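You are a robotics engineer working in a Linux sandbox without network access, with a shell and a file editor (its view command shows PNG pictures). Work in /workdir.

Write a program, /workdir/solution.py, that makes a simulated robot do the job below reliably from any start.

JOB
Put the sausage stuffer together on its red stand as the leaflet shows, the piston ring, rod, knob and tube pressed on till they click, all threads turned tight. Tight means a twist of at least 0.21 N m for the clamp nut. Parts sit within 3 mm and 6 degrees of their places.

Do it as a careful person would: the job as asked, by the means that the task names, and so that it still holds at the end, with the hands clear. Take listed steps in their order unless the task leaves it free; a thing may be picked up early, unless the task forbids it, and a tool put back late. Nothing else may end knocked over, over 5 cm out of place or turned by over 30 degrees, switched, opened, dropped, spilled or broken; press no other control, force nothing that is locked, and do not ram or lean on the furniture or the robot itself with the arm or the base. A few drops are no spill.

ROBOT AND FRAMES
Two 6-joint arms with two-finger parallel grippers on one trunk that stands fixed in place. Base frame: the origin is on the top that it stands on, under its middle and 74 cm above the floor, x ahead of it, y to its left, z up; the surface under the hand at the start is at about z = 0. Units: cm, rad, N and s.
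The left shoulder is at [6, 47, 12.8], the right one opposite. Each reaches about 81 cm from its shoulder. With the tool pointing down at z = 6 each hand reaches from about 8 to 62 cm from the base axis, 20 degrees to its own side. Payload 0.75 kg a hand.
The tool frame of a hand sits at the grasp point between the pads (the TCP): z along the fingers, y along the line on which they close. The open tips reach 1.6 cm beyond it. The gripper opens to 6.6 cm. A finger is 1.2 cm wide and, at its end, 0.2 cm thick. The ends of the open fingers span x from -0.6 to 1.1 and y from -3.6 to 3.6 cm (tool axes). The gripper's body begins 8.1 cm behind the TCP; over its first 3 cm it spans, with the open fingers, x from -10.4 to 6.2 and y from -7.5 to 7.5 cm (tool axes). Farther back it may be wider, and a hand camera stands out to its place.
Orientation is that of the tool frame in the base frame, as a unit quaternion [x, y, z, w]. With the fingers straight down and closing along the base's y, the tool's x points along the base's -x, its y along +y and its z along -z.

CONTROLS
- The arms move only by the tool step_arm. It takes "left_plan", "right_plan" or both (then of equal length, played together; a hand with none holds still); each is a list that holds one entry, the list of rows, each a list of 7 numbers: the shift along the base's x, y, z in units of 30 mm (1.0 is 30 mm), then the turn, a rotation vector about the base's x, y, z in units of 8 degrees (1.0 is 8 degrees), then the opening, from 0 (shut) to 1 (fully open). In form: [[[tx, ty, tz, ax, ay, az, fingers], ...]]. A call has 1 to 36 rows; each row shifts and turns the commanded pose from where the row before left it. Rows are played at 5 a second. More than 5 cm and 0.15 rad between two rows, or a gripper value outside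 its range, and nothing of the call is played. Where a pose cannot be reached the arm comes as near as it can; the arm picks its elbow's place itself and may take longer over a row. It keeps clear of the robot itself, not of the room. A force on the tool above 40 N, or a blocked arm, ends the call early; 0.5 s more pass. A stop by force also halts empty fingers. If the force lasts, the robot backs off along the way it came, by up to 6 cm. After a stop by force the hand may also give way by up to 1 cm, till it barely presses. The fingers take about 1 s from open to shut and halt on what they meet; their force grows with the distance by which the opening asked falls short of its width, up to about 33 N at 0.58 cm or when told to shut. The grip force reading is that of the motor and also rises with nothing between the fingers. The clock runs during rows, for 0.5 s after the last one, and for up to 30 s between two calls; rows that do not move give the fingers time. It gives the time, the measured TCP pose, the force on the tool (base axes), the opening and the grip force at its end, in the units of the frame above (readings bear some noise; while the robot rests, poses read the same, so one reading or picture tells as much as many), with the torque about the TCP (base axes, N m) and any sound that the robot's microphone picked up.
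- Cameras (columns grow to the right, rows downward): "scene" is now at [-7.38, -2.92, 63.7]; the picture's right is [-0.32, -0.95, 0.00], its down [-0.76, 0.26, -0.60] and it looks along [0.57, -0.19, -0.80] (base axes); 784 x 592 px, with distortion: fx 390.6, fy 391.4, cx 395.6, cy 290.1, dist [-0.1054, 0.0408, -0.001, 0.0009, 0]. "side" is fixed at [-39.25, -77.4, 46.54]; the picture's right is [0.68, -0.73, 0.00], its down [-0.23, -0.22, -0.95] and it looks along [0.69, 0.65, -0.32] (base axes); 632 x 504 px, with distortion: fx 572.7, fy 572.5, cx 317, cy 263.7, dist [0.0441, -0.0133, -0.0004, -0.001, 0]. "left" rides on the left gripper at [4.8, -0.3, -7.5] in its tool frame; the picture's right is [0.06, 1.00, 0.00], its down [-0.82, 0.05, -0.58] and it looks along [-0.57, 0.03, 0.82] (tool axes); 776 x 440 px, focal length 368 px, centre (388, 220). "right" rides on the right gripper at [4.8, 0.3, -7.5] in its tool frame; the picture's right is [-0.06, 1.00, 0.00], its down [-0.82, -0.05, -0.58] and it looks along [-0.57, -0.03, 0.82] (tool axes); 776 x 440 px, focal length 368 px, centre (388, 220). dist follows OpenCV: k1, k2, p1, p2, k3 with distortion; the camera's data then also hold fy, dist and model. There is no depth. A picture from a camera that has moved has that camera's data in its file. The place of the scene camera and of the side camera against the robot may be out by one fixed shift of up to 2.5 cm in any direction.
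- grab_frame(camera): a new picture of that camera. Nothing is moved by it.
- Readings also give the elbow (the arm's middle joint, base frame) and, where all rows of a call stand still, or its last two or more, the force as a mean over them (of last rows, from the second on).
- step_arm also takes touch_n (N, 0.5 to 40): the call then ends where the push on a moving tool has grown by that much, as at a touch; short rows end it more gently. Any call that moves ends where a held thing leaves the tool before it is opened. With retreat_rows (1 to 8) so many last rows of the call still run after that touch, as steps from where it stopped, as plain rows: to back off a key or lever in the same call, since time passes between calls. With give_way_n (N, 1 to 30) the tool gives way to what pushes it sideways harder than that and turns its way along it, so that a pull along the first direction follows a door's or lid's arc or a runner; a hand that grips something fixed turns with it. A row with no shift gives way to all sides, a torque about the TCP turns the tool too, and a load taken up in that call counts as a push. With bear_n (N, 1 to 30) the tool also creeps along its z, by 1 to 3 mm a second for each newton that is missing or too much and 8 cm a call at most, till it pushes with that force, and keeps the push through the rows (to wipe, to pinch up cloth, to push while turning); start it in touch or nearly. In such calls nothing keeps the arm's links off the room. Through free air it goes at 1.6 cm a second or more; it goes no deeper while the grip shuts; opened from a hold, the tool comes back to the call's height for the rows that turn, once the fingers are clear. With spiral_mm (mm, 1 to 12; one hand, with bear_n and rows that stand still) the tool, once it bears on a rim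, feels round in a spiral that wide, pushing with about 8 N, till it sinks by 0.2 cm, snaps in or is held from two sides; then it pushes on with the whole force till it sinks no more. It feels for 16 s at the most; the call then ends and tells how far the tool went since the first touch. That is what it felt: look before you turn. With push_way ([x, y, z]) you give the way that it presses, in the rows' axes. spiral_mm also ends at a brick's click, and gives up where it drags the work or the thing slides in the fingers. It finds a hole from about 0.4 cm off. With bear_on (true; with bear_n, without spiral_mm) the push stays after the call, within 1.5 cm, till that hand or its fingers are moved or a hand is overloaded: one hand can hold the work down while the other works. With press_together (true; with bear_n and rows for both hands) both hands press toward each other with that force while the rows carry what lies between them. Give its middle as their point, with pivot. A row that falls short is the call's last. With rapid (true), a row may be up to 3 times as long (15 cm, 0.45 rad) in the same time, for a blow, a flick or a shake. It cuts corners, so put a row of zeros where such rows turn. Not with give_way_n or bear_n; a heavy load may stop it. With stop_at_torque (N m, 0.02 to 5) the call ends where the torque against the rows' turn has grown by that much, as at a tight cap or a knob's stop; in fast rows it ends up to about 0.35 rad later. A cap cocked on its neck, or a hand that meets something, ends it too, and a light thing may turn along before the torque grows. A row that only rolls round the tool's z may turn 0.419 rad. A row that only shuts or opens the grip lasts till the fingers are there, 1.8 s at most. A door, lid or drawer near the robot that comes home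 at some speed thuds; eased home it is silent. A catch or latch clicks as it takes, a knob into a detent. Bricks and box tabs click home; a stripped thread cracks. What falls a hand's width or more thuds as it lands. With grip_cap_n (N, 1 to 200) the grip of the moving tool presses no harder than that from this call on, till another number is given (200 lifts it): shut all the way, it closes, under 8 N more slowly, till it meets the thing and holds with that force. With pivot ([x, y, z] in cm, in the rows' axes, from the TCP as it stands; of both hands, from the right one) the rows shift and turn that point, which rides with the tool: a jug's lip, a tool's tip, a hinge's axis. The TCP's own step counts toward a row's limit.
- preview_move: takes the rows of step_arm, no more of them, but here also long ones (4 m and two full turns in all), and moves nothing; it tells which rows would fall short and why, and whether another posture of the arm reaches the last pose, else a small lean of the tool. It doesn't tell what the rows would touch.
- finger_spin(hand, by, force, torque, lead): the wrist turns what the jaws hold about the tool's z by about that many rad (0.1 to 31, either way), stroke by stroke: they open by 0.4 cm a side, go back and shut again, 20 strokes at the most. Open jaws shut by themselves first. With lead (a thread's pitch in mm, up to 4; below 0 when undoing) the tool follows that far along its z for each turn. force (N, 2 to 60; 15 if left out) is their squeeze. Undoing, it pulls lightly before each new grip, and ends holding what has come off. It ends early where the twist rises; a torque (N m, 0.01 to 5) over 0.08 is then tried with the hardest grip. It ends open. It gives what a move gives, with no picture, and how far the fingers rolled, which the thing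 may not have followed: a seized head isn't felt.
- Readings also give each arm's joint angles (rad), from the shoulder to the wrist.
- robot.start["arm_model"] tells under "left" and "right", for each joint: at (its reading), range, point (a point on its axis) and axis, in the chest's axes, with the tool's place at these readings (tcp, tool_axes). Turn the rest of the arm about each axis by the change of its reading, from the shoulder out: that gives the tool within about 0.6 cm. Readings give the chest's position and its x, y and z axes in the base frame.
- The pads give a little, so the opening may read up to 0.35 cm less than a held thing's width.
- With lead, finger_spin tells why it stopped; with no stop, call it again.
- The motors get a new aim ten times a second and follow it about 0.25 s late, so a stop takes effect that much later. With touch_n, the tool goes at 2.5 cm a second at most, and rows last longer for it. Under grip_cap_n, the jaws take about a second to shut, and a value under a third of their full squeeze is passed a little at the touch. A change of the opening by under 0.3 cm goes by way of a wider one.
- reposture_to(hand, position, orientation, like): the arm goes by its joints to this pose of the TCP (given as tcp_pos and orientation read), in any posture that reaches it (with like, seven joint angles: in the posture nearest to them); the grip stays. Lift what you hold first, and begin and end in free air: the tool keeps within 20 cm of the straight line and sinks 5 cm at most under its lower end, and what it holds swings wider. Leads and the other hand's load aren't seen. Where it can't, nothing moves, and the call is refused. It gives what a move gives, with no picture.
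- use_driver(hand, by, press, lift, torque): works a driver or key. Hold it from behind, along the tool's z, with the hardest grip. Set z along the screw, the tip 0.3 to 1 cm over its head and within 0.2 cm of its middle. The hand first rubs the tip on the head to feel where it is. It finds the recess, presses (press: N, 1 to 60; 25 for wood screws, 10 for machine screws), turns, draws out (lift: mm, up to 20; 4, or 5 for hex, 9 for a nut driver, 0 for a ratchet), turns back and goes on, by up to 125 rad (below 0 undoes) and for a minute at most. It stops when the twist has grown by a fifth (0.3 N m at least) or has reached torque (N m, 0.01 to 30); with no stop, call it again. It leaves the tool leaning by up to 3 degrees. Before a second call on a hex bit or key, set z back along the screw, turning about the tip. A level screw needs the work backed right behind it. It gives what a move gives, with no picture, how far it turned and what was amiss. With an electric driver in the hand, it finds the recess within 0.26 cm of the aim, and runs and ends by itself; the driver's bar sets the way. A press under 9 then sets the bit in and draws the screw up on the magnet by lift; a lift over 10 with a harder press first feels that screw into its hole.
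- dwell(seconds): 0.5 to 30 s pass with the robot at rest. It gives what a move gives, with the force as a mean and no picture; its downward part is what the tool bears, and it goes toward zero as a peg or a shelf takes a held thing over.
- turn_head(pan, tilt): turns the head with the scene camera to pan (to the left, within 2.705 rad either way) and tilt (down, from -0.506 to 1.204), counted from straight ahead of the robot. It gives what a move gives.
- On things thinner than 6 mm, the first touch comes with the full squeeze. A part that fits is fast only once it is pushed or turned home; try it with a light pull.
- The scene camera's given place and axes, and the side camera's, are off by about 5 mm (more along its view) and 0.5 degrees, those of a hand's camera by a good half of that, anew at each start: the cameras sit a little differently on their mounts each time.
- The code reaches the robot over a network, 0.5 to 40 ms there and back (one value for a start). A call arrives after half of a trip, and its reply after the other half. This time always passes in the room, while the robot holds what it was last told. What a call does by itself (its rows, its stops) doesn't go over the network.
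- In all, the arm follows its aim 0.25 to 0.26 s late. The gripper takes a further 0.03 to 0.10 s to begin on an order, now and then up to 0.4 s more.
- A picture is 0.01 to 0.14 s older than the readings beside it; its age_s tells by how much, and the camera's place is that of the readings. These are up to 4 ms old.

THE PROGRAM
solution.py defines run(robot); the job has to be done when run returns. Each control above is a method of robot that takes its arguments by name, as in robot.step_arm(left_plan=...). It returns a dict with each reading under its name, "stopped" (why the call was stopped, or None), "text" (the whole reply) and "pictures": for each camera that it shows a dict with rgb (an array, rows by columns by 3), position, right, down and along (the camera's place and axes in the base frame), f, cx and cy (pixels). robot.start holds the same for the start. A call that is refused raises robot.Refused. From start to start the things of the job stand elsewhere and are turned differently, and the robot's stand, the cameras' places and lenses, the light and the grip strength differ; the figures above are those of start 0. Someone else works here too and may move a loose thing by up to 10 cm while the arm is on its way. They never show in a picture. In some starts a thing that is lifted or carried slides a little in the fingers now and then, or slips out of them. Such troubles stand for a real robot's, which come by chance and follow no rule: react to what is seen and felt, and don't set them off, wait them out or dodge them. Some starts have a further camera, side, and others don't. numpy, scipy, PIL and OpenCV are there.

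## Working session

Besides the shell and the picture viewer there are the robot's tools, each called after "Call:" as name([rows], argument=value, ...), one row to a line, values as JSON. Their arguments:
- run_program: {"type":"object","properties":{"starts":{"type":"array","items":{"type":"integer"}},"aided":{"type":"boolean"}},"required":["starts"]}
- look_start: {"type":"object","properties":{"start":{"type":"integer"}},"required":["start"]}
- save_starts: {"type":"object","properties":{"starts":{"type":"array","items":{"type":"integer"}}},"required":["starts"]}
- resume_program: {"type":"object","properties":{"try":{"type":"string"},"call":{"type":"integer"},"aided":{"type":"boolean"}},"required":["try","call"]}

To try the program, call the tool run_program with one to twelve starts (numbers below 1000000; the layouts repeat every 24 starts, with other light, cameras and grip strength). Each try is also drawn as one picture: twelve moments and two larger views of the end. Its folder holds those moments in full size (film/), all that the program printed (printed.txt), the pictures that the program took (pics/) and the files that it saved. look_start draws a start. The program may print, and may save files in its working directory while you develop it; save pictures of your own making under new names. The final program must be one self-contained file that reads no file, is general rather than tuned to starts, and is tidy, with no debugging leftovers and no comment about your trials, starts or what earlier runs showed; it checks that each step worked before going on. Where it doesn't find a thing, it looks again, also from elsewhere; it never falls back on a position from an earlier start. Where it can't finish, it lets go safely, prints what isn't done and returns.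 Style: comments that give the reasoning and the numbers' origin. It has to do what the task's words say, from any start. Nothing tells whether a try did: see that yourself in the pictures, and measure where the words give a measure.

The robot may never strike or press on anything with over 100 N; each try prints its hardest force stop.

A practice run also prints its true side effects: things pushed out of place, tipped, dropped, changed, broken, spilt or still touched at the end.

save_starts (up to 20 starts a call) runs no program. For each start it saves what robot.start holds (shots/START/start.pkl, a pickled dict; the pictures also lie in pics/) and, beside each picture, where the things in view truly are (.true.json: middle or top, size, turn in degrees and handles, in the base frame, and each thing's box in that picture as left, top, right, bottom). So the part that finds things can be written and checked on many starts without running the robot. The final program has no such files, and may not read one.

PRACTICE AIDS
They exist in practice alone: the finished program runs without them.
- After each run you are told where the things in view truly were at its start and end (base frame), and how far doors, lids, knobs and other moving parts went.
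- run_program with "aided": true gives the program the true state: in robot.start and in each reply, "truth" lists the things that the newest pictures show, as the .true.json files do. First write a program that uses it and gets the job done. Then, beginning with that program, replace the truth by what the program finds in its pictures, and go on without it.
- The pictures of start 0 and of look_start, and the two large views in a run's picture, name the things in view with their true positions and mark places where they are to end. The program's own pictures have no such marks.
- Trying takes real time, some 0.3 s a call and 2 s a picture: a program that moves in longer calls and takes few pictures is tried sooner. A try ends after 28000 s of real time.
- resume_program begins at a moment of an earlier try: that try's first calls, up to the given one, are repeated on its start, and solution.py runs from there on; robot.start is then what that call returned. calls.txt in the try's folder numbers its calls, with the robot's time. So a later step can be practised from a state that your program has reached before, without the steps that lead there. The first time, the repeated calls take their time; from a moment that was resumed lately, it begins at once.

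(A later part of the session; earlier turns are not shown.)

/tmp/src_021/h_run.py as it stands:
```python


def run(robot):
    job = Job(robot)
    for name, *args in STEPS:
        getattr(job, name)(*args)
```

```bash
cd /workdir && cat src/g_job.py | head -380
```

```text
# ---------------------------------------------------------------- the job

# Where a part can be held: the height on its axis that goes between the pads (0.5 cm from
# the fingertips), its width there, and the opening on the way down.
GRIPS = {
    "seal": [(0.65, 5.98, 6.6)],
    "piston": [(2.6, 2.22, 4.2)],
    "ring": [(0.8, 5.17, 6.6)],
    "rod": [(9.5, 1.2, 3.6)],
    "barrel": [(9.5, 6.0, 6.6)],
    "yoke": [(0.85, 3.9, 5.6)],
    "bush": [(1.8, 3.0, 4.6)],
    "nut": [(1.15, 2.88, 4.4)],
    "knob": [(2.15, 4.35, 6.0)],
    "tube": [(1.0, 3.05, 4.8), (5, 1.7, 3.2), (8, 1.6, 3.2)],
}
# The leans of the fingers against a part's axis (degrees) at which it can be put in: best,
# least and most. The rings go in with the hand upright between the tie rods; the barrel
# must leave its lower end in view; the tube goes on from the side, below the yoke.
LEANS = dict.fromkeys(GRIPS, (0, -50, 50)) | {
    "seal": (0, -5, 5), "ring": (0, -5, 5), "barrel": (20, 15, 60), "tube": (-55, -70, -50)}

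# A part that slips goes down by up to 3 cm at once. Only these are long enough to stay held.
SLIP = {"rod": 3, "barrel": 3}

# Views of the stand for calibration, chosen so that every joint takes several angles:
# heading (from the direction in which the arm reaches), lean, sideways lean, TCP height.
STAND_VIEWS = [(0, 0, 0, 28), (0, 15, 0, 36), (0, 25, 0, 27), (0, 10, -25, 27), (-60, 10, 0, 27),
               (-100, -10, 0, 27), (-50, 0, 25, 27), (50, 15, 0, 27), (100, -10, 0, 27), (60, 0, -25, 27)]
# One picture shows some 25 cm of the table, so these cover what the arm reaches: the middle
# first, then the fringe, where a dropped part may roll.
TABLE_SPOTS = [(22, -40), (42, -42), (44, -4), (20, -4), (8, -24), (52, -24), (34, -56), (28, 16)]

# The least share of a part's outline that has to lie on edges for it to count as seen.
# The clear barrel gives 0.55, the others 0.6 to 1, and an empty place up to 0.4.
SEEN = 0.47
# The twist to read at a tight nut is the 0.21 N m asked for and up to 0.1 of friction in the
# wrist. More is tried for, but the fingers slip at 0.35 to 0.6, by the strength of the grip.
ENOUGH_TWIST, TWIST = 0.33, 0.4
NUT_SEAT, NUT_PITCH = 18.8, 0.125
ROUND_NUT = 4.6  # the opening at which turning fingers clear both the nut and the bush by 0.9 cm


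def bearing(way):
    return np.degrees(np.arctan2(way[1], way[0]))


def kind_of(name):
    return name.split()[0]


def lean_of(held):
    return np.degrees(np.arctan2(-held[0, 2], -held[2, 2]))


def grasps(kind):
    """The ways to hold a part, the handiest first, as (cost, its pose in the tool frame, grip).
    Parts go to the pads' middle, 0.3 cm off the tool's axis; nuts go on the axis."""
    (best, least, most), ways = LEANS[kind], []
    pad, body = shifted(0 if kind == "nut" else 0.3, 0, TIP - 0.5), part_points(kind)
    for (k, grip), lean in itertools.product(enumerate(GRIPS[kind]), range(-135, 136, 5)):
        x, y, z = put(pad @ inv(shifted(z=grip[0]) @ downward(90, lean)), body).T
        if z.min() < -7 or (kind != "yoke" and (np.abs(y) > grip[2] / 2)[(z < TIP) & (np.abs(x) < 1.5)].any()):
            continue  # the part would meet the palm, or a wider stretch of it the fingers
        beyond = max(least - lean, lean - most, 0)
        cost = 0.2 * k + (2.5 + 0.01 * beyond if beyond else 0.04 * abs(lean - best))
        ways += [(cost, pad @ inv(shifted(z=grip[0]) @ downward(heading, lean)), grip)
                 for heading in range(0, 360, 180 if kind == "yoke" else 15)]
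    return sorted(ways, key=lambda way: way[0])


class Job:
    def __init__(self, robot):
        self.robot, self.room = robot, Room()
        self.arm = Arm(robot, "right", self.room)
        self.home = self.arm.q
        self.parts = {}  # name -> pose, loose or fitted, but not while held
        self.last_seen = {}  # name -> place, of parts that have gone from there
        self.pictures = []  # of the table, before anything is moved
        # The part in the hand: (name, pose in the tool frame), that pose as it was gripped,
        # the pictures of it since, and the opening that frees it.
        self.held, self.gripped, self.views, self.opening = None, None, [], None
        self.wants_regrip = False
        self.failed_grasps = []  # tool poses, since the last one that worked

    @property
    def stand(self):
        return self.arm.calibration.stand

    def note(self, name, T):
        """Record where a part is, or with None that it isn't where it was."""
        if name in self.parts:
            self.last_seen[name] = self.parts.pop(name)[:2, 3]
        self.room.posts.pop(name, None)
        if T is not None:
            self.parts[name], self.room.posts[name] = T, part_posts(kind_of(name), T)

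    def bodies(self, but=()):
        bodies = {name: (SOLIDS[kind_of(name)], T) for name, T in self.parts.items()}
        bodies["stand"] = SOLIDS["stand"], self.stand
        if self.held:
            bodies[self.held[0]] = SOLIDS[kind_of(self.held[0])], self.arm.pose @ self.held[1]
        return [body for name, body in bodies.items() if name not in but]

    # ------------------------------------------------------------ looking round

    def view_of(self, point, turn, height):
        """Tool pose at this height from which `point` shows above the fingers in the picture."""
        camera = turn @ self.arm.mount
        ray = camera[:3, :3] @ [0, -0.2, 1]
        return shifted(*(point - ray * (point[2] - height - camera[2, 3]) / ray[2] - camera[:3, 3])) @ turn

    def overhead(self, point, turn):
        """A picture of `point` from well above, the camera turned by `turn` degrees from the
        arm's way. It comes in a list, which is empty if the arm can't get there."""
        arm = self.arm
        heading = bearing(point - arm.model.points[0]) + turn
        for lean, height in itertools.product((0, 15, 30, 45), (20, 26, 32)):
            q = arm.model.solve(self.view_of(point, downward(heading, lean), height))
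            if q is not None and self.room.arm_gap(arm.model, q, hand_points(arm.OPEN)) > 2:
                arm.travel(q, opening=arm.OPEN)
                return [arm.look()]
        return []

    def spot_from_head(self):
        """The head camera's picture and the stand's rough pose in it; the head turns if need be."""
        for pan in None, -0.6, 0, -0.3:
            if pan is not None:
                self.robot.turn_head(pan=pan, tilt=0.85)
            scene = Picture(self.robot.grab_frame(camera="scene")["pictures"]["scene"])
            scene.table = table_hue([scene])
            if (stand := find_stand(scene)) is not None:
                return scene, stand
        raise Stuck("the stand is nowhere to be seen")

    def calibrate(self):
        arm, frames, readings = self.arm, [], []
        scene, stand = self.spot_from_head()
        # The stand is known to 3 cm so far and the tall loose parts not at all: stay above them.
        self.room.posts["unknown"] = [(*stand[:2, 3], 40, TIE_ROD_TOP)]
        for heading, lean, sideways, height in STAND_VIEWS:
            turn = downward(bearing(stand[:3, 3] - arm.model.points[0]) + heading, lean) @ turned(x=-sideways)
            q = arm.model.solve(self.view_of(put(stand, 6 * UP), turn, height))
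            if q is not None:
                arm.travel(q, opening=arm.OPEN)
                frames.append(arm.frame())
                readings.append(arm.q)
        arm.calibration = Calibration(arm.model, measure_mount(frames, arm.mount, arm.width), stand, [3, 3, 0.2])
        mount = arm.calibration.mount
        pictures = [Picture(f, arm.calibration.camera(q), mount, arm.width) for f, q in zip(frames, readings)]
        arm.table = table_hue(pictures)
        for picture in pictures:
            picture.table = arm.table
        if arm.calibration.begin(pictures, readings) < 0.55:  # a right fit confirms about 0.8
            raise Stuck("the arm could not be calibrated on the stand")
        self.room.add_stand(self.stand)
        T = fit([scene], SOLIDS["stand"], spot_stand(scene, self.stand), spread(1.5, 0.5), (), (6, 4, 3, 2, 2))[0]
        scene.camera = self.stand @ inv(T) @ scene.camera
        self.pictures = [*pictures, scene]

    def free_cells(self):
        """Cells in which a loose part can lie: not in the robot, the stand, another part or the leaflet."""
        free = CELLS[:, 0] < self.room.leaflet_foot
        for name, posts in self.room.posts.items():
            if name not in ("clutter", "unknown"):
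                for x, y, radius, _ in posts:
                    free &= np.hypot(CELLS[:, 0] - x, CELLS[:, 1] - y) > radius - 0.5
        return free

    def find(self, name, pictures, rests, merit):
        found = search(pictures, kind_of(name), rests, self.free_cells(), self.bodies())
        if found and found[0][0] > merit:
            self.note(name, found[0][1])
        return name in self.parts

    def hunt(self, name):
        """Find a part that isn't where it was: first round there, then all over the table.
        The more pictures show nothing better, the fainter a likeness is followed up."""
        kind, pictures = kind_of(name), []
        near = [self.last_seen[name]] if name in self.last_seen else []
        spots = [*itertools.product((0, 70, -70), near), *itertools.product((0, 70), TABLE_SPOTS)]
        rests = resting(kind) + laid_out(kind) * (kind in ("seal", "ring", "rod"))
        for turn, spot in spots:
            new = self.overhead(np.r_[spot, 0], turn)
            pictures += new
            if new and len(pictures) > 1 and self.find(name, pictures, rests, max(0.5 - 0.025 * len(pictures), 0.25)):
                return
        raise Stuck(f"the {name} is nowhere to be seen")

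    def survey(self):
        """Find the leaflet's foot, the parts (the plainest first), and what else covers the table."""
        def bare_table():
            like, weight = plan_view(self.pictures, "table", 0)
            return (like * (weight > 0)).max(0) > 0.3, weight.sum(0) > 0.2

        behind = bare_table()[0][:, np.abs(CELLS_Y - self.stand[1, 3]) < 14].mean(1) < 0.3
        self.room.leaflet_foot = min(CELLS_X[behind & (CELLS_X > self.stand[0, 3] + 7)], default=np.inf) - 0.6
        for spot in TABLE_SPOTS[:4]:
            self.pictures += self.overhead(np.r_[spot, 0], 0)
        names = "barrel", "yoke", "tube", "seal", "ring", "rod", "piston", "knob", "bush", "nut 1", "nut 2"
        missing = [name for name in names if name not in self.parts
                   and not self.find(name, self.pictures, laid_out(kind_of(name)), 0.33)]
        for name in missing:
            self.hunt(name)
        bare, seen = bare_table()
        free = cv2.erode(self.free_cells().reshape(bare.shape).astype(np.uint8), np.ones((7, 7), np.uint8))
        self.room.posts["clutter"] = [(CELLS_X[2 * i], CELLS_Y[2 * j], 0.3, CLUTTER_TOP)
                                      for i, j in np.argwhere(((free > 0) & ~bare & seen)[::2, ::2])]
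        self.pictures = []
        del self.room.posts["unknown"]

    # ------------------------------------------------------------ picking

    def rise(self, name, tool):
        """How far above this tool pose the fingertips are well clear of the part."""
        return 2.5 + self.room.posts[name][0][3] - put(tool, TIP * UP)[2]

    def plan_grasp(self, name):
        """The best way to hold a part where it lies: handy, and well clear of everything."""
        arm, kind, best = self.arm, kind_of(name), (np.inf,)
        poses = [self.parts[name]]
        if kind in SYMMETRIC and abs(poses[0][2, 2]) < 0.5:  # lying, so either end can be its top
            poses.append(poses[0] @ middle_of(kind) @ turned(y=180) @ inv(middle_of(kind)))
        on_rack = put(poses[0], part_points(kind))[:, 2].min() > 0.5
        for (cost, held, grip), T in itertools.product(grasps(kind), poses):
            tool, points = T @ inv(held), hand_points(grip[2])
            cost += 2 * abs(tool[2, 1]) + 2 * sum(norm(twist_to(tool, failed) / [2, 2, 2, 0.5, 0.5, 0.5]) < 1
                                                  for failed in self.failed_grasps)
            if cost >= best[0] or abs(tool[2, 1]) > 0.3 or put(tool, points)[:, 2].min() < 0:
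                continue
            q = arm.model.solve(tool)
            clear = max(self.rise(name, tool) + 1, CLUTTER_TOP + 3)
            if q is None or arm.model.solve(shifted(z=clear) @ tool, q) is None:
                continue
            gap = self.room.arm_gap(arm.model, q, points, (name, "clutter"))
            soft = gap if on_rack else self.room.arm_gap(arm.model, q, points, (name,))
            cost += 3 * max(0, 1.5 - gap) ** 2 + 0.7 * np.clip(0.8 - soft, 0, 1.5) + 0.1 * abs(q[5])
            if gap > 0.3 and cost < best[0]:
                best = cost, T, held, grip
        if len(best) == 1:
            raise Stuck(f"the {name} can't be reached")
        return best[1:]

    def pick(self, name, lift=2.5):
        arm = self.arm
        if name not in self.parts:
            self.hunt(name)
        T, held, (z, width, opening) = self.plan_grasp(name)
        self.failed_grasps.append(T @ inv(held))
        rise = self.rise(name, T @ inv(held))
        arm.travel(arm.model.solve(shifted(z=rise) @ T @ inv(held)), opening=opening)
        # Till it is in the hand, any mishap means that the part has to be looked for again.
        self.note(name, None)
        T, share = seek(arm.look(), SOLIDS[kind_of(name)], T, spread([0.45, 0.45, 0.01], [0.3, 0.3, 3]), self.bodies())
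        if share < SEEN:
            raise Stuck(f"the {name} has been moved")
        arm.settle(shifted(z=rise - 2) @ T @ inv(held), -UP, 0.12)
        arm.move(T @ inv(held), 0.6)
        arm.grip(0)
        if abs(arm.width - width + 0.15) > 0.45:  # the pads give by about 0.15 cm
            arm.grip(opening)
            raise Stuck(f"the {name} could not be gripped")
        held = inv(arm.pose) @ T
        held[1, 3] -= put(held, z * UP)[1]  # the jaws centre it
        self.held, self.gripped, self.views, self.opening = (name, held), held, [], opening
        self.failed_grasps = []
        arm.withdraw(lift * UP)

    def plan_rest(self):
        """A free place on the table for the held part, from which it can be picked up as needed:
        upright if the hand allows, else with its top towards the arm."""
        arm, held, kind = self.arm, self.steered, kind_of(self.held[0])
        points, body, shoulder = hand_points(self.opening), part_points(kind), arm.model.points[0]
        spots = grid(np.arange(12, 46, 2), np.arange(-42, 6, 2), [0])
        spots = spots[np.argsort(np.abs(norm(spots - shoulder, axis=1) - 42))]  # the handiest reach
        for rest, margin in itertools.product(resting(kind)[kind == "tube":] + [EYE], (4, 2.5, 1.5)):
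            rest = min((rest @ turned(z=spin) for spin in range(0, 360, 3)), key=lambda R: (R @ inv(held))[2, 2])
            if put(rest @ inv(held), points)[:, 2].min() < -0.1:
                continue
            room = min(margin, put(rest @ inv(held), HAND_BODY)[:, 2].min() - 0.2)
            for spot, turn in itertools.product(spots, (180, 135, 225, 90, 270, 0)):
                T = shifted(*spot) @ turned(z=bearing(spot - shoulder) + turn) @ rest
                if self.room.gap(put(T, body)) < 0.5 * margin + 1:
                    continue
                low, high = (arm.model.solve(shifted(z=z) @ T @ inv(held)) for z in (0, 4))
                if low is not None and high is not None and self.room.arm_gap(arm.model, low, points, ["clutter"]) > room:
                    return T
        return None

    def lay_down(self):
        """Put the held part on the table, if the way it is held allows that."""
        name, arm, T = self.held[0], self.arm, self.plan_rest()
        if T is not None:
            self.carry_to(shifted(z=4) @ T)
            self.measure_held(arm.look())
            arm.move(T @ inv(self.steered), 0.6, free=False)
            arm.grip(self.opening)
            self.held = None
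            self.note(name, T)
            arm.withdraw(self.rise(name, arm.pose) * UP)

    # ------------------------------------------------------------ steering a held part

    @property
    def steered(self):
        """The held part's pose in the tool frame. A ring that has tipped between the pads is taken
        as level: it rights itself as it lands, while a leaning hand would meet the tie rods."""
        name, held = self.held
        if name not in ("seal", "ring"):
            return held
        middle = pose((held @ middle_of(name))[:3, 3])
        return middle @ turned(y=-lean_of(held)) @ inv(middle) @ held

    def measure_held(self, picture):
        """Measure how the part lies in the fingers. It stays put in the pictures while what is
        behind it changes, so all of them are fitted together. Only if that clearly fails is it
        taken to have slid or slipped, or else to have tipped about the line between the pads."""
        (name, held), tool = self.held, self.arm.pose
        solids, others = SOLIDS[kind_of(name)], self.bodies([name])
        # A short part's tilt hardly shows; it is known better from how it stood on the table.
        tilt = 1 if name in ("rod", "barrel", "yoke", "tube") else 0.15

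        def doubt(shift, turn):
            A = carry(put(tool, TIP * UP), (tool @ held)[:3, 3])
            return A @ spread(shift, turn, tool) @ A.T

        def sought(tip, down):
            wide = doubt([0.35, 0.06, 0.45], [tilt, tip, 1.5]) + spread([0, 0, 0.3 * down], 0)
            return seek(picture, solids, shifted(z=-0.8 * down) @ tool @ held, wide, others)

        for view in self.views:
            view.camera = picture.camera
        self.views.append(picture)
        T = fit(self.views, solids, tool @ self.gripped, doubt([0.12, 0.05, 0.15], [tilt, tilt, 1]),
                others, (10, 6, 4, 3, 2, 2), tool @ held)[0]
        share = picture.evidence(solids, T, others, 2)[2]
        slid = max((sought(tilt, down) for down in {0, SLIP.get(name, 0)}), key=lambda found: found[1])
        for loose, better in slid, sought(8, 0):
            # A long part's sides match wherever it is along them, so its slip shows less.
            if better > share + (0.06 if name in SLIP else 0.14):
                T, share, self.gripped, self.views = loose, better, inv(tool) @ loose, [picture]
        self.held = name, inv(tool) @ T

    def sight_stand(self, picture):
        """The shift from where the model has the stand to where this picture shows it."""
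        doubt = self.arm.calibration.play(self.arm.q, self.stand[:3, 3], 0.001)
        T = fit([picture], SOLIDS["stand"], self.stand, doubt, self.bodies(["stand"]), (6, 4, 3, 2, 2))[0]
        return T @ inv(self.stand)

    def room_at(self, goal, hover):
        """The hand's gap when the part is at its goal, and the joints there. There is none if the
        part leans too far in the fingers, or the arm doesn't reach from `hover` cm before the goal.
        The fingertips are meant to be close."""
        arm, points, (name, held) = self.arm, hand_points(self.opening), self.held
        _, least, most = LEANS[kind_of(name)]
        q = arm.model.solve(goal @ inv(self.steered)) if least - 10 < lean_of(held) < most + 10 else None
        if q is None or arm.model.solve(goal @ shifted(z=hover) @ inv(self.steered), q) is None:
            return -np.inf, None
        between_fingers = [] if name == "tube" else ["rod", "barrel"]
        return self.room.arm_gap(arm.model, q, points[points[:, 2] < -2], ["clutter", *between_fingers]), q

    def carry_to(self, T):
        """Carry the held part to T, with room below for it to slip wherever the reach allows."""
        name, held = self.held
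        body, slip = part_points(kind_of(name)), SLIP.get(name, 0)
        loads = [put(held, np.vstack([body, body - down * UP])) for down in (slip, slip / 2)] if slip else []
        self.arm.travel(self.arm.model.solve(T @ inv(self.steered)), [*loads, put(held, body)])

    def bring(self, target, hover, release=None):
        """Carry the held part to `hover` cm before its target, turned about its axis so that the
        hand has most room there. Returns the target so turned."""
        name, best = self.held[0], (np.inf, None)
        self.measure_held(self.arm.look())
        self.opening = release or self.opening
        for turn in (0, 180) if name == "yoke" else range(0, 360, 3):
            place = target @ turned(z=turn)
            gap, q = self.room_at(place, hover + 1)
            if gap > 0.3:
                cost = max(0, 1.5 - gap) ** 2 + 0.1 * abs(q[5]) + 2 * (place @ inv(self.steered))[2, 2]
                best = min(best, (cost, place), key=lambda option: option[0])
```

```bash
cd /workdir && sed -n 381,700p src/g_job.py; cat src/h_run.py
```

```text
        if best[1] is None:
            raise BadGrip(f"the {name} needs another grip")
        self.carry_to(best[1] @ shifted(z=hover))
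        self.arm.heard = ""
        return best[1]

    def observe(self, place, onto=None):
        """Measure the held part, the stand, and the loose part that it goes `onto`, from here.
        Returns the goal to steer the part to."""
        picture = self.arm.look()
        self.measure_held(picture)
        if onto and self.check(onto, picture):
            place[:2, 3] = self.parts[onto][:2, 3]
        if self.room_at(place, 0)[0] < 0.05:
            raise Stuck(f"the {self.held[0]} has shifted in the fingers")
        return self.sight_stand(picture) @ place

    def height(self, goal):
        return (inv(goal) @ self.arm.pose @ self.steered)[2, 3]

    def lower(self, goal, height, pace=0.4):
        """Aim the part at this height before its goal. Returns the height that it comes to."""
        self.arm.move(goal @ shifted(z=height) @ inv(self.steered), pace, free=False)
        return self.height(goal)

    def line_up(self, goal, height):
        held = self.steered
        self.arm.settle(goal @ shifted(z=height) @ inv(held), -goal[:3, 2], 0.055, held[:3, 3])

    def rub(self, goal, height):
        """Bear on a rim and circle. Friction holds the part back, so its circle is a small one."""
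        k = np.arange(17)
        circle = 0.3 * np.sin(k * np.pi / 16) * np.array([np.cos(0.9 * k), np.sin(0.9 * k)])
        path = [self.arm.model.solve(goal @ shifted(x, y, height) @ inv(self.steered), self.arm.q) for x, y in circle.T]
        self.arm.follow([q for q in path if q is not None], 1.5, free=False)
        return self.height(goal)

    def enter(self, place, gate, onto=None, tries=12):
        """Get the part past a rim that it meets `gate` cm before its place. If it lands on the
        rim, rub it about; then lift it, measure again and try ever farther to the sides.
        A loose part that it goes `onto` would be dragged by rubbing. That part is half hidden
        by now, so it is measured again only when it may have been pushed aside."""
        passed = max(gate - 0.52, 0.38)  # a snap fit begins to bind at 0.25
        for k in range(tries):
            aside = 0.035 * np.sqrt(max(k - 1, 0)) * np.array([np.cos(2.4 * k), np.sin(2.4 * k)])
            goal = self.observe(place, onto if k % 3 == 2 else None) @ shifted(*aside)
            self.line_up(goal, gate + 0.4)
            height = self.lower(goal, gate - 0.85)
            if height > passed and not onto:
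                height = self.rub(goal, gate - 0.85)
            if height < passed or "snap" in self.arm.heard:
                return goal
            self.lower(goal, gate + 1)
        raise BadGrip(f"the {self.held[0]} doesn't go in")

    def seat(self, goal):
        """Set the part down on its seat, with a push of about 5 N, and of 10 if it stays short."""
        if self.lower(goal, -0.3) > 0.2 and self.lower(goal, -0.7) > 0.3:
            raise BadGrip(f"the {self.held[0]} doesn't go home")

    def press(self, goal):
        """Push the part home till it clicks, with 30 N at the most. The arm gives 10 to 20 N
        for each cm of overtravel."""
        arm = self.arm
        for depth in np.arange(0.2, 2.1, 0.3):
            if "snap" in arm.heard or arm.force @ goal[:3, 2] > 30:
                break
            self.lower(goal, -depth)
        if "snap" not in arm.heard:
            self.lower(goal, 2.5)
            raise Stuck(f"the {self.held[0]} doesn't click")

    def let_go(self, T, back=4, way=UP):
        """Leave the part at T, draw back and check it. Returns the picture."""
        arm, name = self.arm, self.held[0]
        arm.grip(self.opening)
        self.held = None
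        self.note(name, T)
        arm.withdraw(back * way)
        try:
            return self.confirm(name)
        except Stuck:
            self.note(name, None)
            raise

    def confirm(self, name, doubt=0.15):
        """A picture that shows a fitted part in its place: from here, or else from above."""
        for turn in None, 0, 70, -70:
            for picture in [self.arm.look()] if turn is None else self.overhead(self.parts[name][:3, 3], turn):
                if self.check(name, picture, doubt):
                    return picture
        raise Stuck(f"the {name} isn't in its place")

    def check(self, name, picture, doubt=0.15):
        """Whether the picture shows a fitted part in its place. Its record is set right."""
        fix = self.sight_stand(picture)
        T, share = seek(picture, SOLIDS[kind_of(name)], fix @ self.parts[name],
                        spread([doubt, doubt, 0.05], 0.3), self.bodies([name]))
        if share > SEEN:
            self.note(name, inv(fix) @ T)
        return share > SEEN

    # ------------------------------------------------------------ the leaflet's steps
    # Heights are those of a part's underside when it is home. A gate is the height above
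    # that at which it meets a rim, and follows from the outlines.

    def at(self, z, y=0.0):
        return self.stand @ shifted(0, y, z)

    def over(self, name, z):
        return pose([*self.parts[name][:2, 3], z], self.stand[:3, :3])

    def fit_seal(self):
        """The cup has no room for fingers beside the seal, so it is let in from the rim."""
        place = self.bring(self.at(4.6), 4.5)
        goal = self.observe(place)
        self.line_up(goal, 2.2)
        self.lower(goal, 1.75)
        self.let_go(place)

    def fit_piston(self):
        place = self.bring(self.at(5.1), 4, 3.4)
        goal = self.observe(place)
        self.line_up(goal, 0.6)
        self.seat(goal)
        self.let_go(place)

    def fit_ring(self):
        place = self.bring(self.over("piston", 6.0), 4, 5.6)
        self.press(self.enter(place, 0.76, "piston"))
        self.check("piston", self.let_go(place))

    def fit_rod(self):
        place = self.bring(self.over("piston", 6.9), 5.5, 3)
        goal = self.enter(place, 1.55, "piston")
        self.lower(goal, 0)
        self.press(goal)
        self.let_go(place)

    def centre_piston(self):
        """The barrel has 1 mm of play round the piston and 2.5 mm in the cup, so the piston has
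        to be in the cup's middle. The rod serves as a handle to set it there."""
        for tries_left in range(4, -1, -1):
            self.confirm("piston", doubt=0.3)
            self.note("ring", self.over("piston", 6.0))
            self.note("rod", self.over("piston", 6.9))
            if norm(twist_to(self.stand, self.parts["piston"])[:2]) < 0.15 or not tries_left:
                return
            self.pick("rod", 0.4)
            try:
                goal = self.observe(self.at(6.9))
                self.line_up(goal, 0.4)
                self.seat(goal)
            finally:
                self.note("piston", self.at(5.1))
                self.let_go(self.at(6.9))

    def fit_barrel(self):
        """A landing on the ring drags the piston aside, so it isn't tried for long."""
        place = self.bring(self.over("piston", 5.1), 18.5)
        goal = self.observe(place)
        self.lower(goal, 12, 1.5)
        self.arm.move(goal @ shifted(z=3.5) @ inv(self.steered))
        self.seat(self.enter(place, 1.6, "piston", tries=2))
        self.let_go(place, 9)

    def fit_yoke(self):
        """It passes the push rod, the tie rods' ends, and the shoulders below their threads."""
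        place = self.bring(self.at(17.6) @ turned(z=90), 6.2, 5)
        goal = self.observe(place)
        self.line_up(goal, 4.7)
        self.lower(goal, 3.8)
        self.enter(place, 3.16)
        self.seat(self.enter(place, 1.2))
        self.check("rod", self.let_go(place, 6))

    def fit_bush(self):
        """It goes over the rod first, and then takes the rod along to the yoke's hole."""
        place = self.bring(self.over("rod", 17.66), 6.2, 4)
        self.lower(self.enter(place, 4.2, "rod"), 1.9)
        place = pose(self.over("yoke", 17.66)[:3, 3], place[:3, :3])
        self.seat(self.enter(place, 1.14))
        self.check("rod", self.let_go(place, 5))

    def fit_nut(self):
        """It slips over the tie rod's end and comes to rest where the thread begins."""
        place = self.bring(self.at(NUT_SEAT, TIE_ROD_Y * (-1 if self.held[0] == "nut 1" else 1)), 4.5, 3.8)
        self.lower(self.enter(place, 1.96), 0.75)
        self.let_go(place @ shifted(z=0.75))

    def fit_knob(self):
        place = self.bring(self.over("rod", 20.73), 4, 5.4)
        self.press(self.enter(place, 1.17, "rod"))
        self.let_go(place)

    def fit_tube(self):
        place = self.bring(self.stand @ SPOUT @ shifted(z=5.35), 3.2)
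        self.press(self.enter(place, 1.2))
        self.let_go(place, 5, -self.arm.pose[:3, 2])

    def mount(self, name):
        if self.held and self.wants_regrip:
            self.lay_down()
        if not self.held:
            if name == "barrel":
                self.centre_piston()
            self.pick(name, 5 if name == "rod" else 2.5)  # the rod stands deep in its block
        getattr(self, "fit_" + kind_of(name))()

    # ------------------------------------------------------------ the nuts' threads

    def upright(self, nut, wrist):
        """Joints for the upright hand round a nut at this point, with the last joint at `wrist`."""
        q = self.arm.model.solve(shifted(*nut) @ shifted(z=0.6 + TIP) @ downward(0))
        if q is None:
            raise Stuck("a nut is out of reach")
        return np.r_[q[:5], wrist]

    def sight_nut(self, name):
        """Look at a nut from above. Returns the point to steer to, and its height above its seat."""
        arm = self.arm
        arm.grip(ROUND_NUT)
        arm.travel(self.upright(self.parts[name][:3, 3] + 3 * UP, arm.q[5]))
        picture = arm.look()
        fix = self.sight_stand(picture)
        T, share = seek(picture, SOLIDS["nut"], fix @ self.parts[name], spread([0.05, 0.05, 0.3], 0.2), self.bodies([name]))
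        if share < SEEN:
            raise Stuck(f"{name} isn't on its tie rod")
        self.note(name, inv(fix) @ T)
        return T[:3, 3], self.parts[name][2, 3] - NUT_SEAT

    def stroke(self, nut, angle, step, torque):
        """Wind the open hand back, grip the nut and turn it. False if the twist ended the stroke.
        Slipping fingers push the hand aside and rolling lets it creep, so it is centred twice."""
        arm = self.arm

        def centre():
            arm.settle(arm.model.true(self.upright(nut + 0.15 * UP, arm.q[5])), -UP, 0.2)

        arm.grip(ROUND_NUT)
        centre()
        arm.grip(ROUND_NUT)
        arm.roll(2.8 - angle - arm.aim[5], 0.4)  # the wrist ends at 3.1 rad
        centre()
        arm.grip(0)
        if not 2.5 < arm.width < 3.1:
            raise Stuck("the fingers missed a nut")
        arm.move(shifted(z=-0.15) @ arm.pose, free=False)
        return arm.roll(angle, step, stop_at_torque=torque)

    def run_down(self, name):
        """Spin a nut down till it is just above the yoke, so that the yoke stays level."""
        nut, height = self.sight_nut(name)
        advance = NUT_PITCH * 5.6 / (2 * np.pi)
        for k in range(round((min(height, 0.8) - 0.15) / advance)):
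            if not self.stroke(nut - k * advance * UP, 5.6, 0.4, 0.15):
                break
        if self.sight_nut(name)[1] > 0.55:
            raise Stuck(f"{name} hasn't gone down its thread")

    def tighten(self, name):
        """Turn a nut till the twist rises, and on in small steps till it is enough."""
        arm, nut, twist = self.arm, self.sight_nut(name)[0], 0
        for _ in range(8):
            if twist < ENOUGH_TWIST and not self.stroke(nut, 4, 0.12, 0.3):
                for _ in range(6):
                    if twist < TWIST:
                        arm.roll(0.035, 0.04)
                        twist = max(twist, arm.twist)
        if self.sight_nut(name)[1] > 0.5 or twist < ENOUGH_TWIST:
            raise Stuck(f"{name} doesn't come tight")

    # ------------------------------------------------------------ mishaps

    def leave(self):
        """Put down what is held, and take the open hand back to where it began."""
        if self.held:
            self.lay_down()
        self.arm.travel(self.home, opening=self.arm.OPEN)
        self.held = None

    def attempt(self, step, *args):
        """Try a step till it works. A part that keeps failing gets a fresh grip."""
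        for k in range(10):
            try:
                getattr(self, step)(*args)
                return True
            except Stuck as trouble:
                print(f"{' '.join((step, *args))}: {trouble}")
                self.wants_regrip = isinstance(trouble, BadGrip) or k % 2 == 1
                if isinstance(trouble, Dropped):
                    if self.held:
                        self.last_seen[self.held[0]] = (self.arm.pose @ self.held[1])[:2, 3]
                    self.held, self.arm.opening = None, self.opening
        return False


# One nut alone only rocks the yoke on the barrel, so the first to be tightened is taken twice.
STEPS = [("calibrate",), ("survey",),
         *[("mount", name) for name in ("seal", "piston", "ring", "rod", "barrel", "yoke", "bush")],
         *[(step, name) for name in ("nut 1", "nut 2") for step in ("mount", "run_down")],
         *[("tighten", name) for name in ("nut 2", "nut 1", "nut 2")],
         ("mount", "knob"), ("mount", "tube")]


def run(robot):
    job = Job(robot)
    left = list(itertools.dropwhile(lambda step: job.attempt(*step), STEPS))
    if not job.attempt("leave"):
        left.append(("leave",))
    print("Not done: " + ", ".join(map(" ".join, left)) if left else "The stuffer is together.")
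```

```bash
cd /workdir && cat src/a_geo.py src/b_parts.py
```

```text
"""Put the sausage stuffer together with the right arm, in the leaflet's order.

The arm's readings are degrees off and its joints stick, while the fits are half a
millimetre wide. So the program first calibrates the arm on pictures of the fixed stand,
and then, for each part: finds it, picks it up, measures how it lies in the fingers,
steers the part (not the hand) to its place, and checks that it sits there.

Units are cm, rad, N and s. A pose is a 4 x 4 matrix; a twist is a shift and a rotation
vector, both along the base axes, about the origin of the pose that it is applied to.
"""
import heapq
import itertools

import cv2
import numpy as np

# ---------------------------------------------------------------- poses

EYE = np.eye(4)
UP = np.array([0.0, 0.0, 1.0])
inv = np.linalg.inv
norm = np.linalg.norm


def rot(vector):
    return cv2.Rodrigues(np.array(vector, float))[0]


def rotvec(R):
    """Rotation vector of R; written out because OpenCV's rounds tiny turns to zero."""
    v = np.array([R[2, 1] - R[1, 2], R[0, 2] - R[2, 0], R[1, 0] - R[0, 1]]) / 2
    sine, cosine = norm(v), (np.trace(R) - 1) / 2
    if cosine < -0.9:
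        return cv2.Rodrigues(np.array(R))[0].ravel()
    return v * np.arctan2(sine, cosine) / max(sine, 1e-12)


def pose(p=(0, 0, 0), R=EYE[:3, :3]):
    T = np.eye(4)
    T[:3, :3], T[:3, 3] = R, p
    return T


def turned(x=0.0, y=0.0, z=0.0):
    """A pure rotation, by a rotation vector in degrees."""
    return pose(R=rot(np.radians([x, y, z])))


def shifted(x=0.0, y=0.0, z=0.0):
    return pose((x, y, z))


def put(T, points):
    return np.asarray(points) @ T[:3, :3].T + T[:3, 3]


def nudge(T, twist):
    return pose(T[:3, 3] + twist[:3], rot(twist[3:]) @ T[:3, :3])


def twist_to(goal, T):
    return np.r_[goal[:3, 3] - T[:3, 3], rotvec(goal[:3, :3] @ T[:3, :3].T)]


def carry(origin, point):
    """Matrix that restates a twist about `origin` as a twist about `point`."""
    A = np.eye(6)
    A[:3, 3:] = np.cross(EYE[:3, :3], point - origin).T
    return A


def in_axes(T):
    """Matrix that restates a twist along T's own axes along the base axes."""
    return np.kron(np.eye(2), T[:3, :3])


def unit(v):
    return v / np.maximum(norm(v, axis=-1, keepdims=True), 1e-12)


def grid(*axes):
    return np.stack(np.meshgrid(*axes, indexing="ij"), -1).reshape(-1, len(axes))


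def span(reach, step):
    """Values from -reach to reach, zero among them."""
    n = int(round(reach / step))
    return np.arange(-n, n + 1) * step


# ---------------------------------------------------------------- solids

EDGE_STEP = 0.25  # between samples on an edge: 9 px at the fingers, 3 px from high above


class Lathe:
    """A solid of revolution about z, from its (radius, z) outline.

    `blind` lists the outline's corners that show no usable edge in a picture.
    """

    def __init__(self, outline, T=EYE, blind=()):
        self.outline, self.T, self.blind = np.array(outline, float), T, blind

    def edges(self, eye):
        """Points and directions of the circles, and of the silhouette seen from `eye`."""
        eye = put(inv(self.T), eye)
        points, ways = [], []
        for i, (r, z) in enumerate(self.outline):
            if r > 0 and i not in self.blind:
                a = np.linspace(0, 2 * np.pi, int(2 * np.pi * r / EDGE_STEP) + 8, endpoint=False)
                points.append(np.c_[r * np.cos(a), r * np.sin(a), z + 0 * a])
                ways.append(np.c_[-np.sin(a), np.cos(a), 0 * a])
        for (r0, z0), (r1, z1) in zip(self.outline, self.outline[1:]):
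            if z1 - z0 < 0.05:
                continue
            slope = (r1 - r0) / (z1 - z0)
            cosine = (r0 + slope * (eye[2] - z0)) / np.hypot(*eye[:2])
            n = int((z1 - z0) / EDGE_STEP) + 1
            t = (np.arange(n) + 0.5) / n
            for side in (-1, 1) if abs(cosine) < 1 else ():
                a = np.arctan2(eye[1], eye[0]) + side * np.arccos(cosine)
                r = r0 + (r1 - r0) * t
                points.append(np.c_[r * np.cos(a), r * np.sin(a), z0 + (z1 - z0) * t])
                ways.append(np.tile([slope * np.cos(a), slope * np.sin(a), 1], (n, 1)))
        return put(self.T, np.vstack(points)), np.vstack(ways) @ self.T[:3, :3].T

    def hit(self, eye, rays):
        """Distance along each ray to the surface, infinite where it misses."""
        o, d = put(inv(self.T), eye), rays @ self.T[:3, :3]
        best = np.full(len(d), np.inf)
        with np.errstate(all="ignore"):
            for (r0, z0), (r1, z1) in zip(self.outline, self.outline[1:]):
                if z0 == z1:
                    t = (z0 - o[2]) / d[:, 2]
                    r = np.hypot(o[0] + t * d[:, 0], o[1] + t * d[:, 1])
                    best = np.where((t > 0) & (t < best) & ((r - r0) * (r - r1) <= 0), t, best)
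                    continue
                slope = (r1 - r0) / (z1 - z0)
                u, v = r0 + slope * (o[2] - z0), slope * d[:, 2]
                a = d[:, 0] ** 2 + d[:, 1] ** 2 - v * v
                b = d[:, :2] @ o[:2] - u * v
                root = np.sqrt(b * b - a * (o[:2] @ o[:2] - u * u))
                for t in (-b - root) / a, (-b + root) / a:
                    z = o[2] + t * d[:, 2]
                    best = np.where((t > 0) & (t < best) & ((z - z0) * (z - z1) <= 0), t, best)
        return best


class Slab:
    """A flat box with rounded corners, from z = 0 up."""

    def __init__(self, half_x, half_y, corner, height):
        a = (np.arange(4)[:, None] + np.linspace(0, 1, 4)).ravel() * np.pi / 2
        signs = np.repeat([[1, 1], [-1, 1], [-1, -1], [1, -1]], 4, axis=0)
        self.rim = signs * [half_x - corner, half_y - corner] + corner * np.c_[np.cos(a), np.sin(a)]
        self.sides = np.roll(self.rim, -1, axis=0) - self.rim
        self.height = height
        out = unit(self.sides[:, ::-1] * [1, -1])
        self.normals = np.vstack([np.c_[out, np.zeros(len(out))], UP, -UP])
        self.offsets = np.r_[(out * self.rim).sum(1), height, 0]

    def edges(self, eye):
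        points, ways = [], []
        for (start, side), z in itertools.product(zip(self.rim, self.sides), (0, self.height)):
            n = int(norm(side) / EDGE_STEP) + 1
            points.append(np.c_[start + side * (np.arange(n)[:, None] + 0.5) / n, np.full(n, z)])
            ways.append(np.tile(np.r_[side, 0], (n, 1)))
        return np.vstack(points), np.vstack(ways)

    def hit(self, eye, rays):
        slant = rays @ self.normals.T
        with np.errstate(all="ignore"):
            t = (self.offsets - self.normals @ eye) / slant
        enter = np.where(slant < 0, t, -np.inf).max(1)
        leave = np.where(slant > 0, t, np.inf).min(1)
        return np.where((enter < leave) & (enter > 0), enter, np.inf)


class Wires:
    """Bare straight edges that hide nothing."""

    def __init__(self, ends, count):
        ends = np.array(ends, float)
        ways = ends[:, 1] - ends[:, 0]
        t = np.linspace(0.1, 0.9, count)[:, None]
        self.points = (ends[:, None, 0] + t * ways[:, None]).reshape(-1, 3)
        self.ways = np.repeat(ways, count, axis=0)

    def edges(self, eye):
        return self.points, self.ways

    def hit(self, eye, rays):
        return np.full(len(rays), np.inf)


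# ---------------------------------------------------------------- the kit

# All sizes were measured by fitting these outlines to close-up pictures from many sides.
# A part's origin is the middle of its underside, z its axis. The stand's origin is on the
# table under the cup, with the spout towards -x and the tie rods along y.
TIE_ROD_Y, TIE_ROD_TOP = 5.41, 20.76
SPOUT = shifted(z=3.0) @ turned(y=-90)

SOLIDS = {
    "stand": [
        Slab(4.97, 7.48, 0.2, 0.6),
        Lathe([(3.606, 0.6), (3.606, 6.38), (3.247, 6.38), (3.247, 4.6), (1.144, 4.6), (0, 4.6)],
              blind=[0]),
        Lathe([(1.54, 3), (1.54, 5.26), (1.064, 5.26), (1.064, 6.555), (0.65, 6.555), (0.65, 3.5)],
              SPOUT, blind=[0, 5]),
        *[Lathe([(0.39, 0.6), (0.39, TIE_ROD_TOP), (0, TIE_ROD_TOP)], shifted(y=y), blind=[0])
          for y in (-TIE_ROD_Y, TIE_ROD_Y)],
        *[Lathe([(0.476, 0.6), (0.476, 0.975), (0, 0.975)], shifted(x, y))
          for x in (-3.72, 3.72) for y in (-6.22, 6.22)]],
    "seal": [Lathe([(2.09, 0), (2.99, 0), (2.99, 0.5), (2.09, 0.5), (2.09, 0)], blind=[4])],
    "piston": [Lathe([(0, 0), (2.61, 0), (2.61, 0.85), (2.0, 0.85), (2.0, 1.66), (1.11, 1.66),
                      (1.11, 3.4), (0.6, 3.4), (0.6, 1.5)], blind=[8])],
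    "ring": [Lathe([(2.054, 0), (2.583, 0), (2.583, 0.7), (2.054, 0.7), (2.054, 0)], blind=[4])],
    "rod": [Lathe([(0, 0), (0.45, 0), (0.6, 0.15), (0.6, 14.85), (0.45, 15), (0, 15)], blind=[3])],
    "barrel": [Lathe([(2.7, 0), (3.0, 0), (3.0, 12.5), (2.7, 12.5), (2.7, 0)], blind=[0, 4])],
    "yoke": [
        Slab(7.06, 1.95, 1.19, 1.2),
        *[Lathe([(r, 1.2), (0, 1.2)], shifted(x))
          for x, r in ((0, 1.0), (TIE_ROD_Y, 0.44), (-TIE_ROD_Y, 0.44))]],
    "bush": [Lathe([(0, 0), (0.9, 0), (0.9, 1.14), (1.5, 1.14), (1.5, 2), (0.64, 2), (0.64, 0)],
                   blind=[6])],
    "nut": [Lathe([(0, 0), (0.835, 0), (0.835, 0.56), (1.44, 0.56), (1.44, 1.6), (0.39, 1.6),
                   (0.39, 0)], blind=[6])],
    "knob": [Lathe([(0, 0), (1.37, 0), (1.37, 1.58), (2.175, 1.58), (2.175, 2.65), (1.0, 3.3),
                    (0, 3.35)], blind=[5])],
    "tube": [Lathe([(0, 0), (1.58, 0), (1.58, 1.6), (1.4, 1.6), (0.9, 2.8), (0.78, 10), (0, 10)],
                   blind=[3, 4])],
}
SYMMETRIC = "seal", "ring", "rod", "barrel", "yoke"  # the same either way up


def finger_corners(opening, side):
    """Corners of a finger's outline in the tool frame, fitted to pictures at four openings:
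    the tip's two corners, and a point up the inner and up the outer edge."""
    corners = np.array([(0.85, 0.02, 1.6), (-0.165, 0, 1.57), (-2.156, 0.552, -4), (1.587, 1.572, -2)])
    return (corners + [0, opening / 2, 0]) * [1, side, 1]


def finger_edges(opening):
    fingers = [finger_corners(opening, side) for side in (-1, 1)]
    return [Wires([c[[i, j]] for c in fingers for i, j in ((0, 1), (1, 2), (0, 3))], 16)]
```

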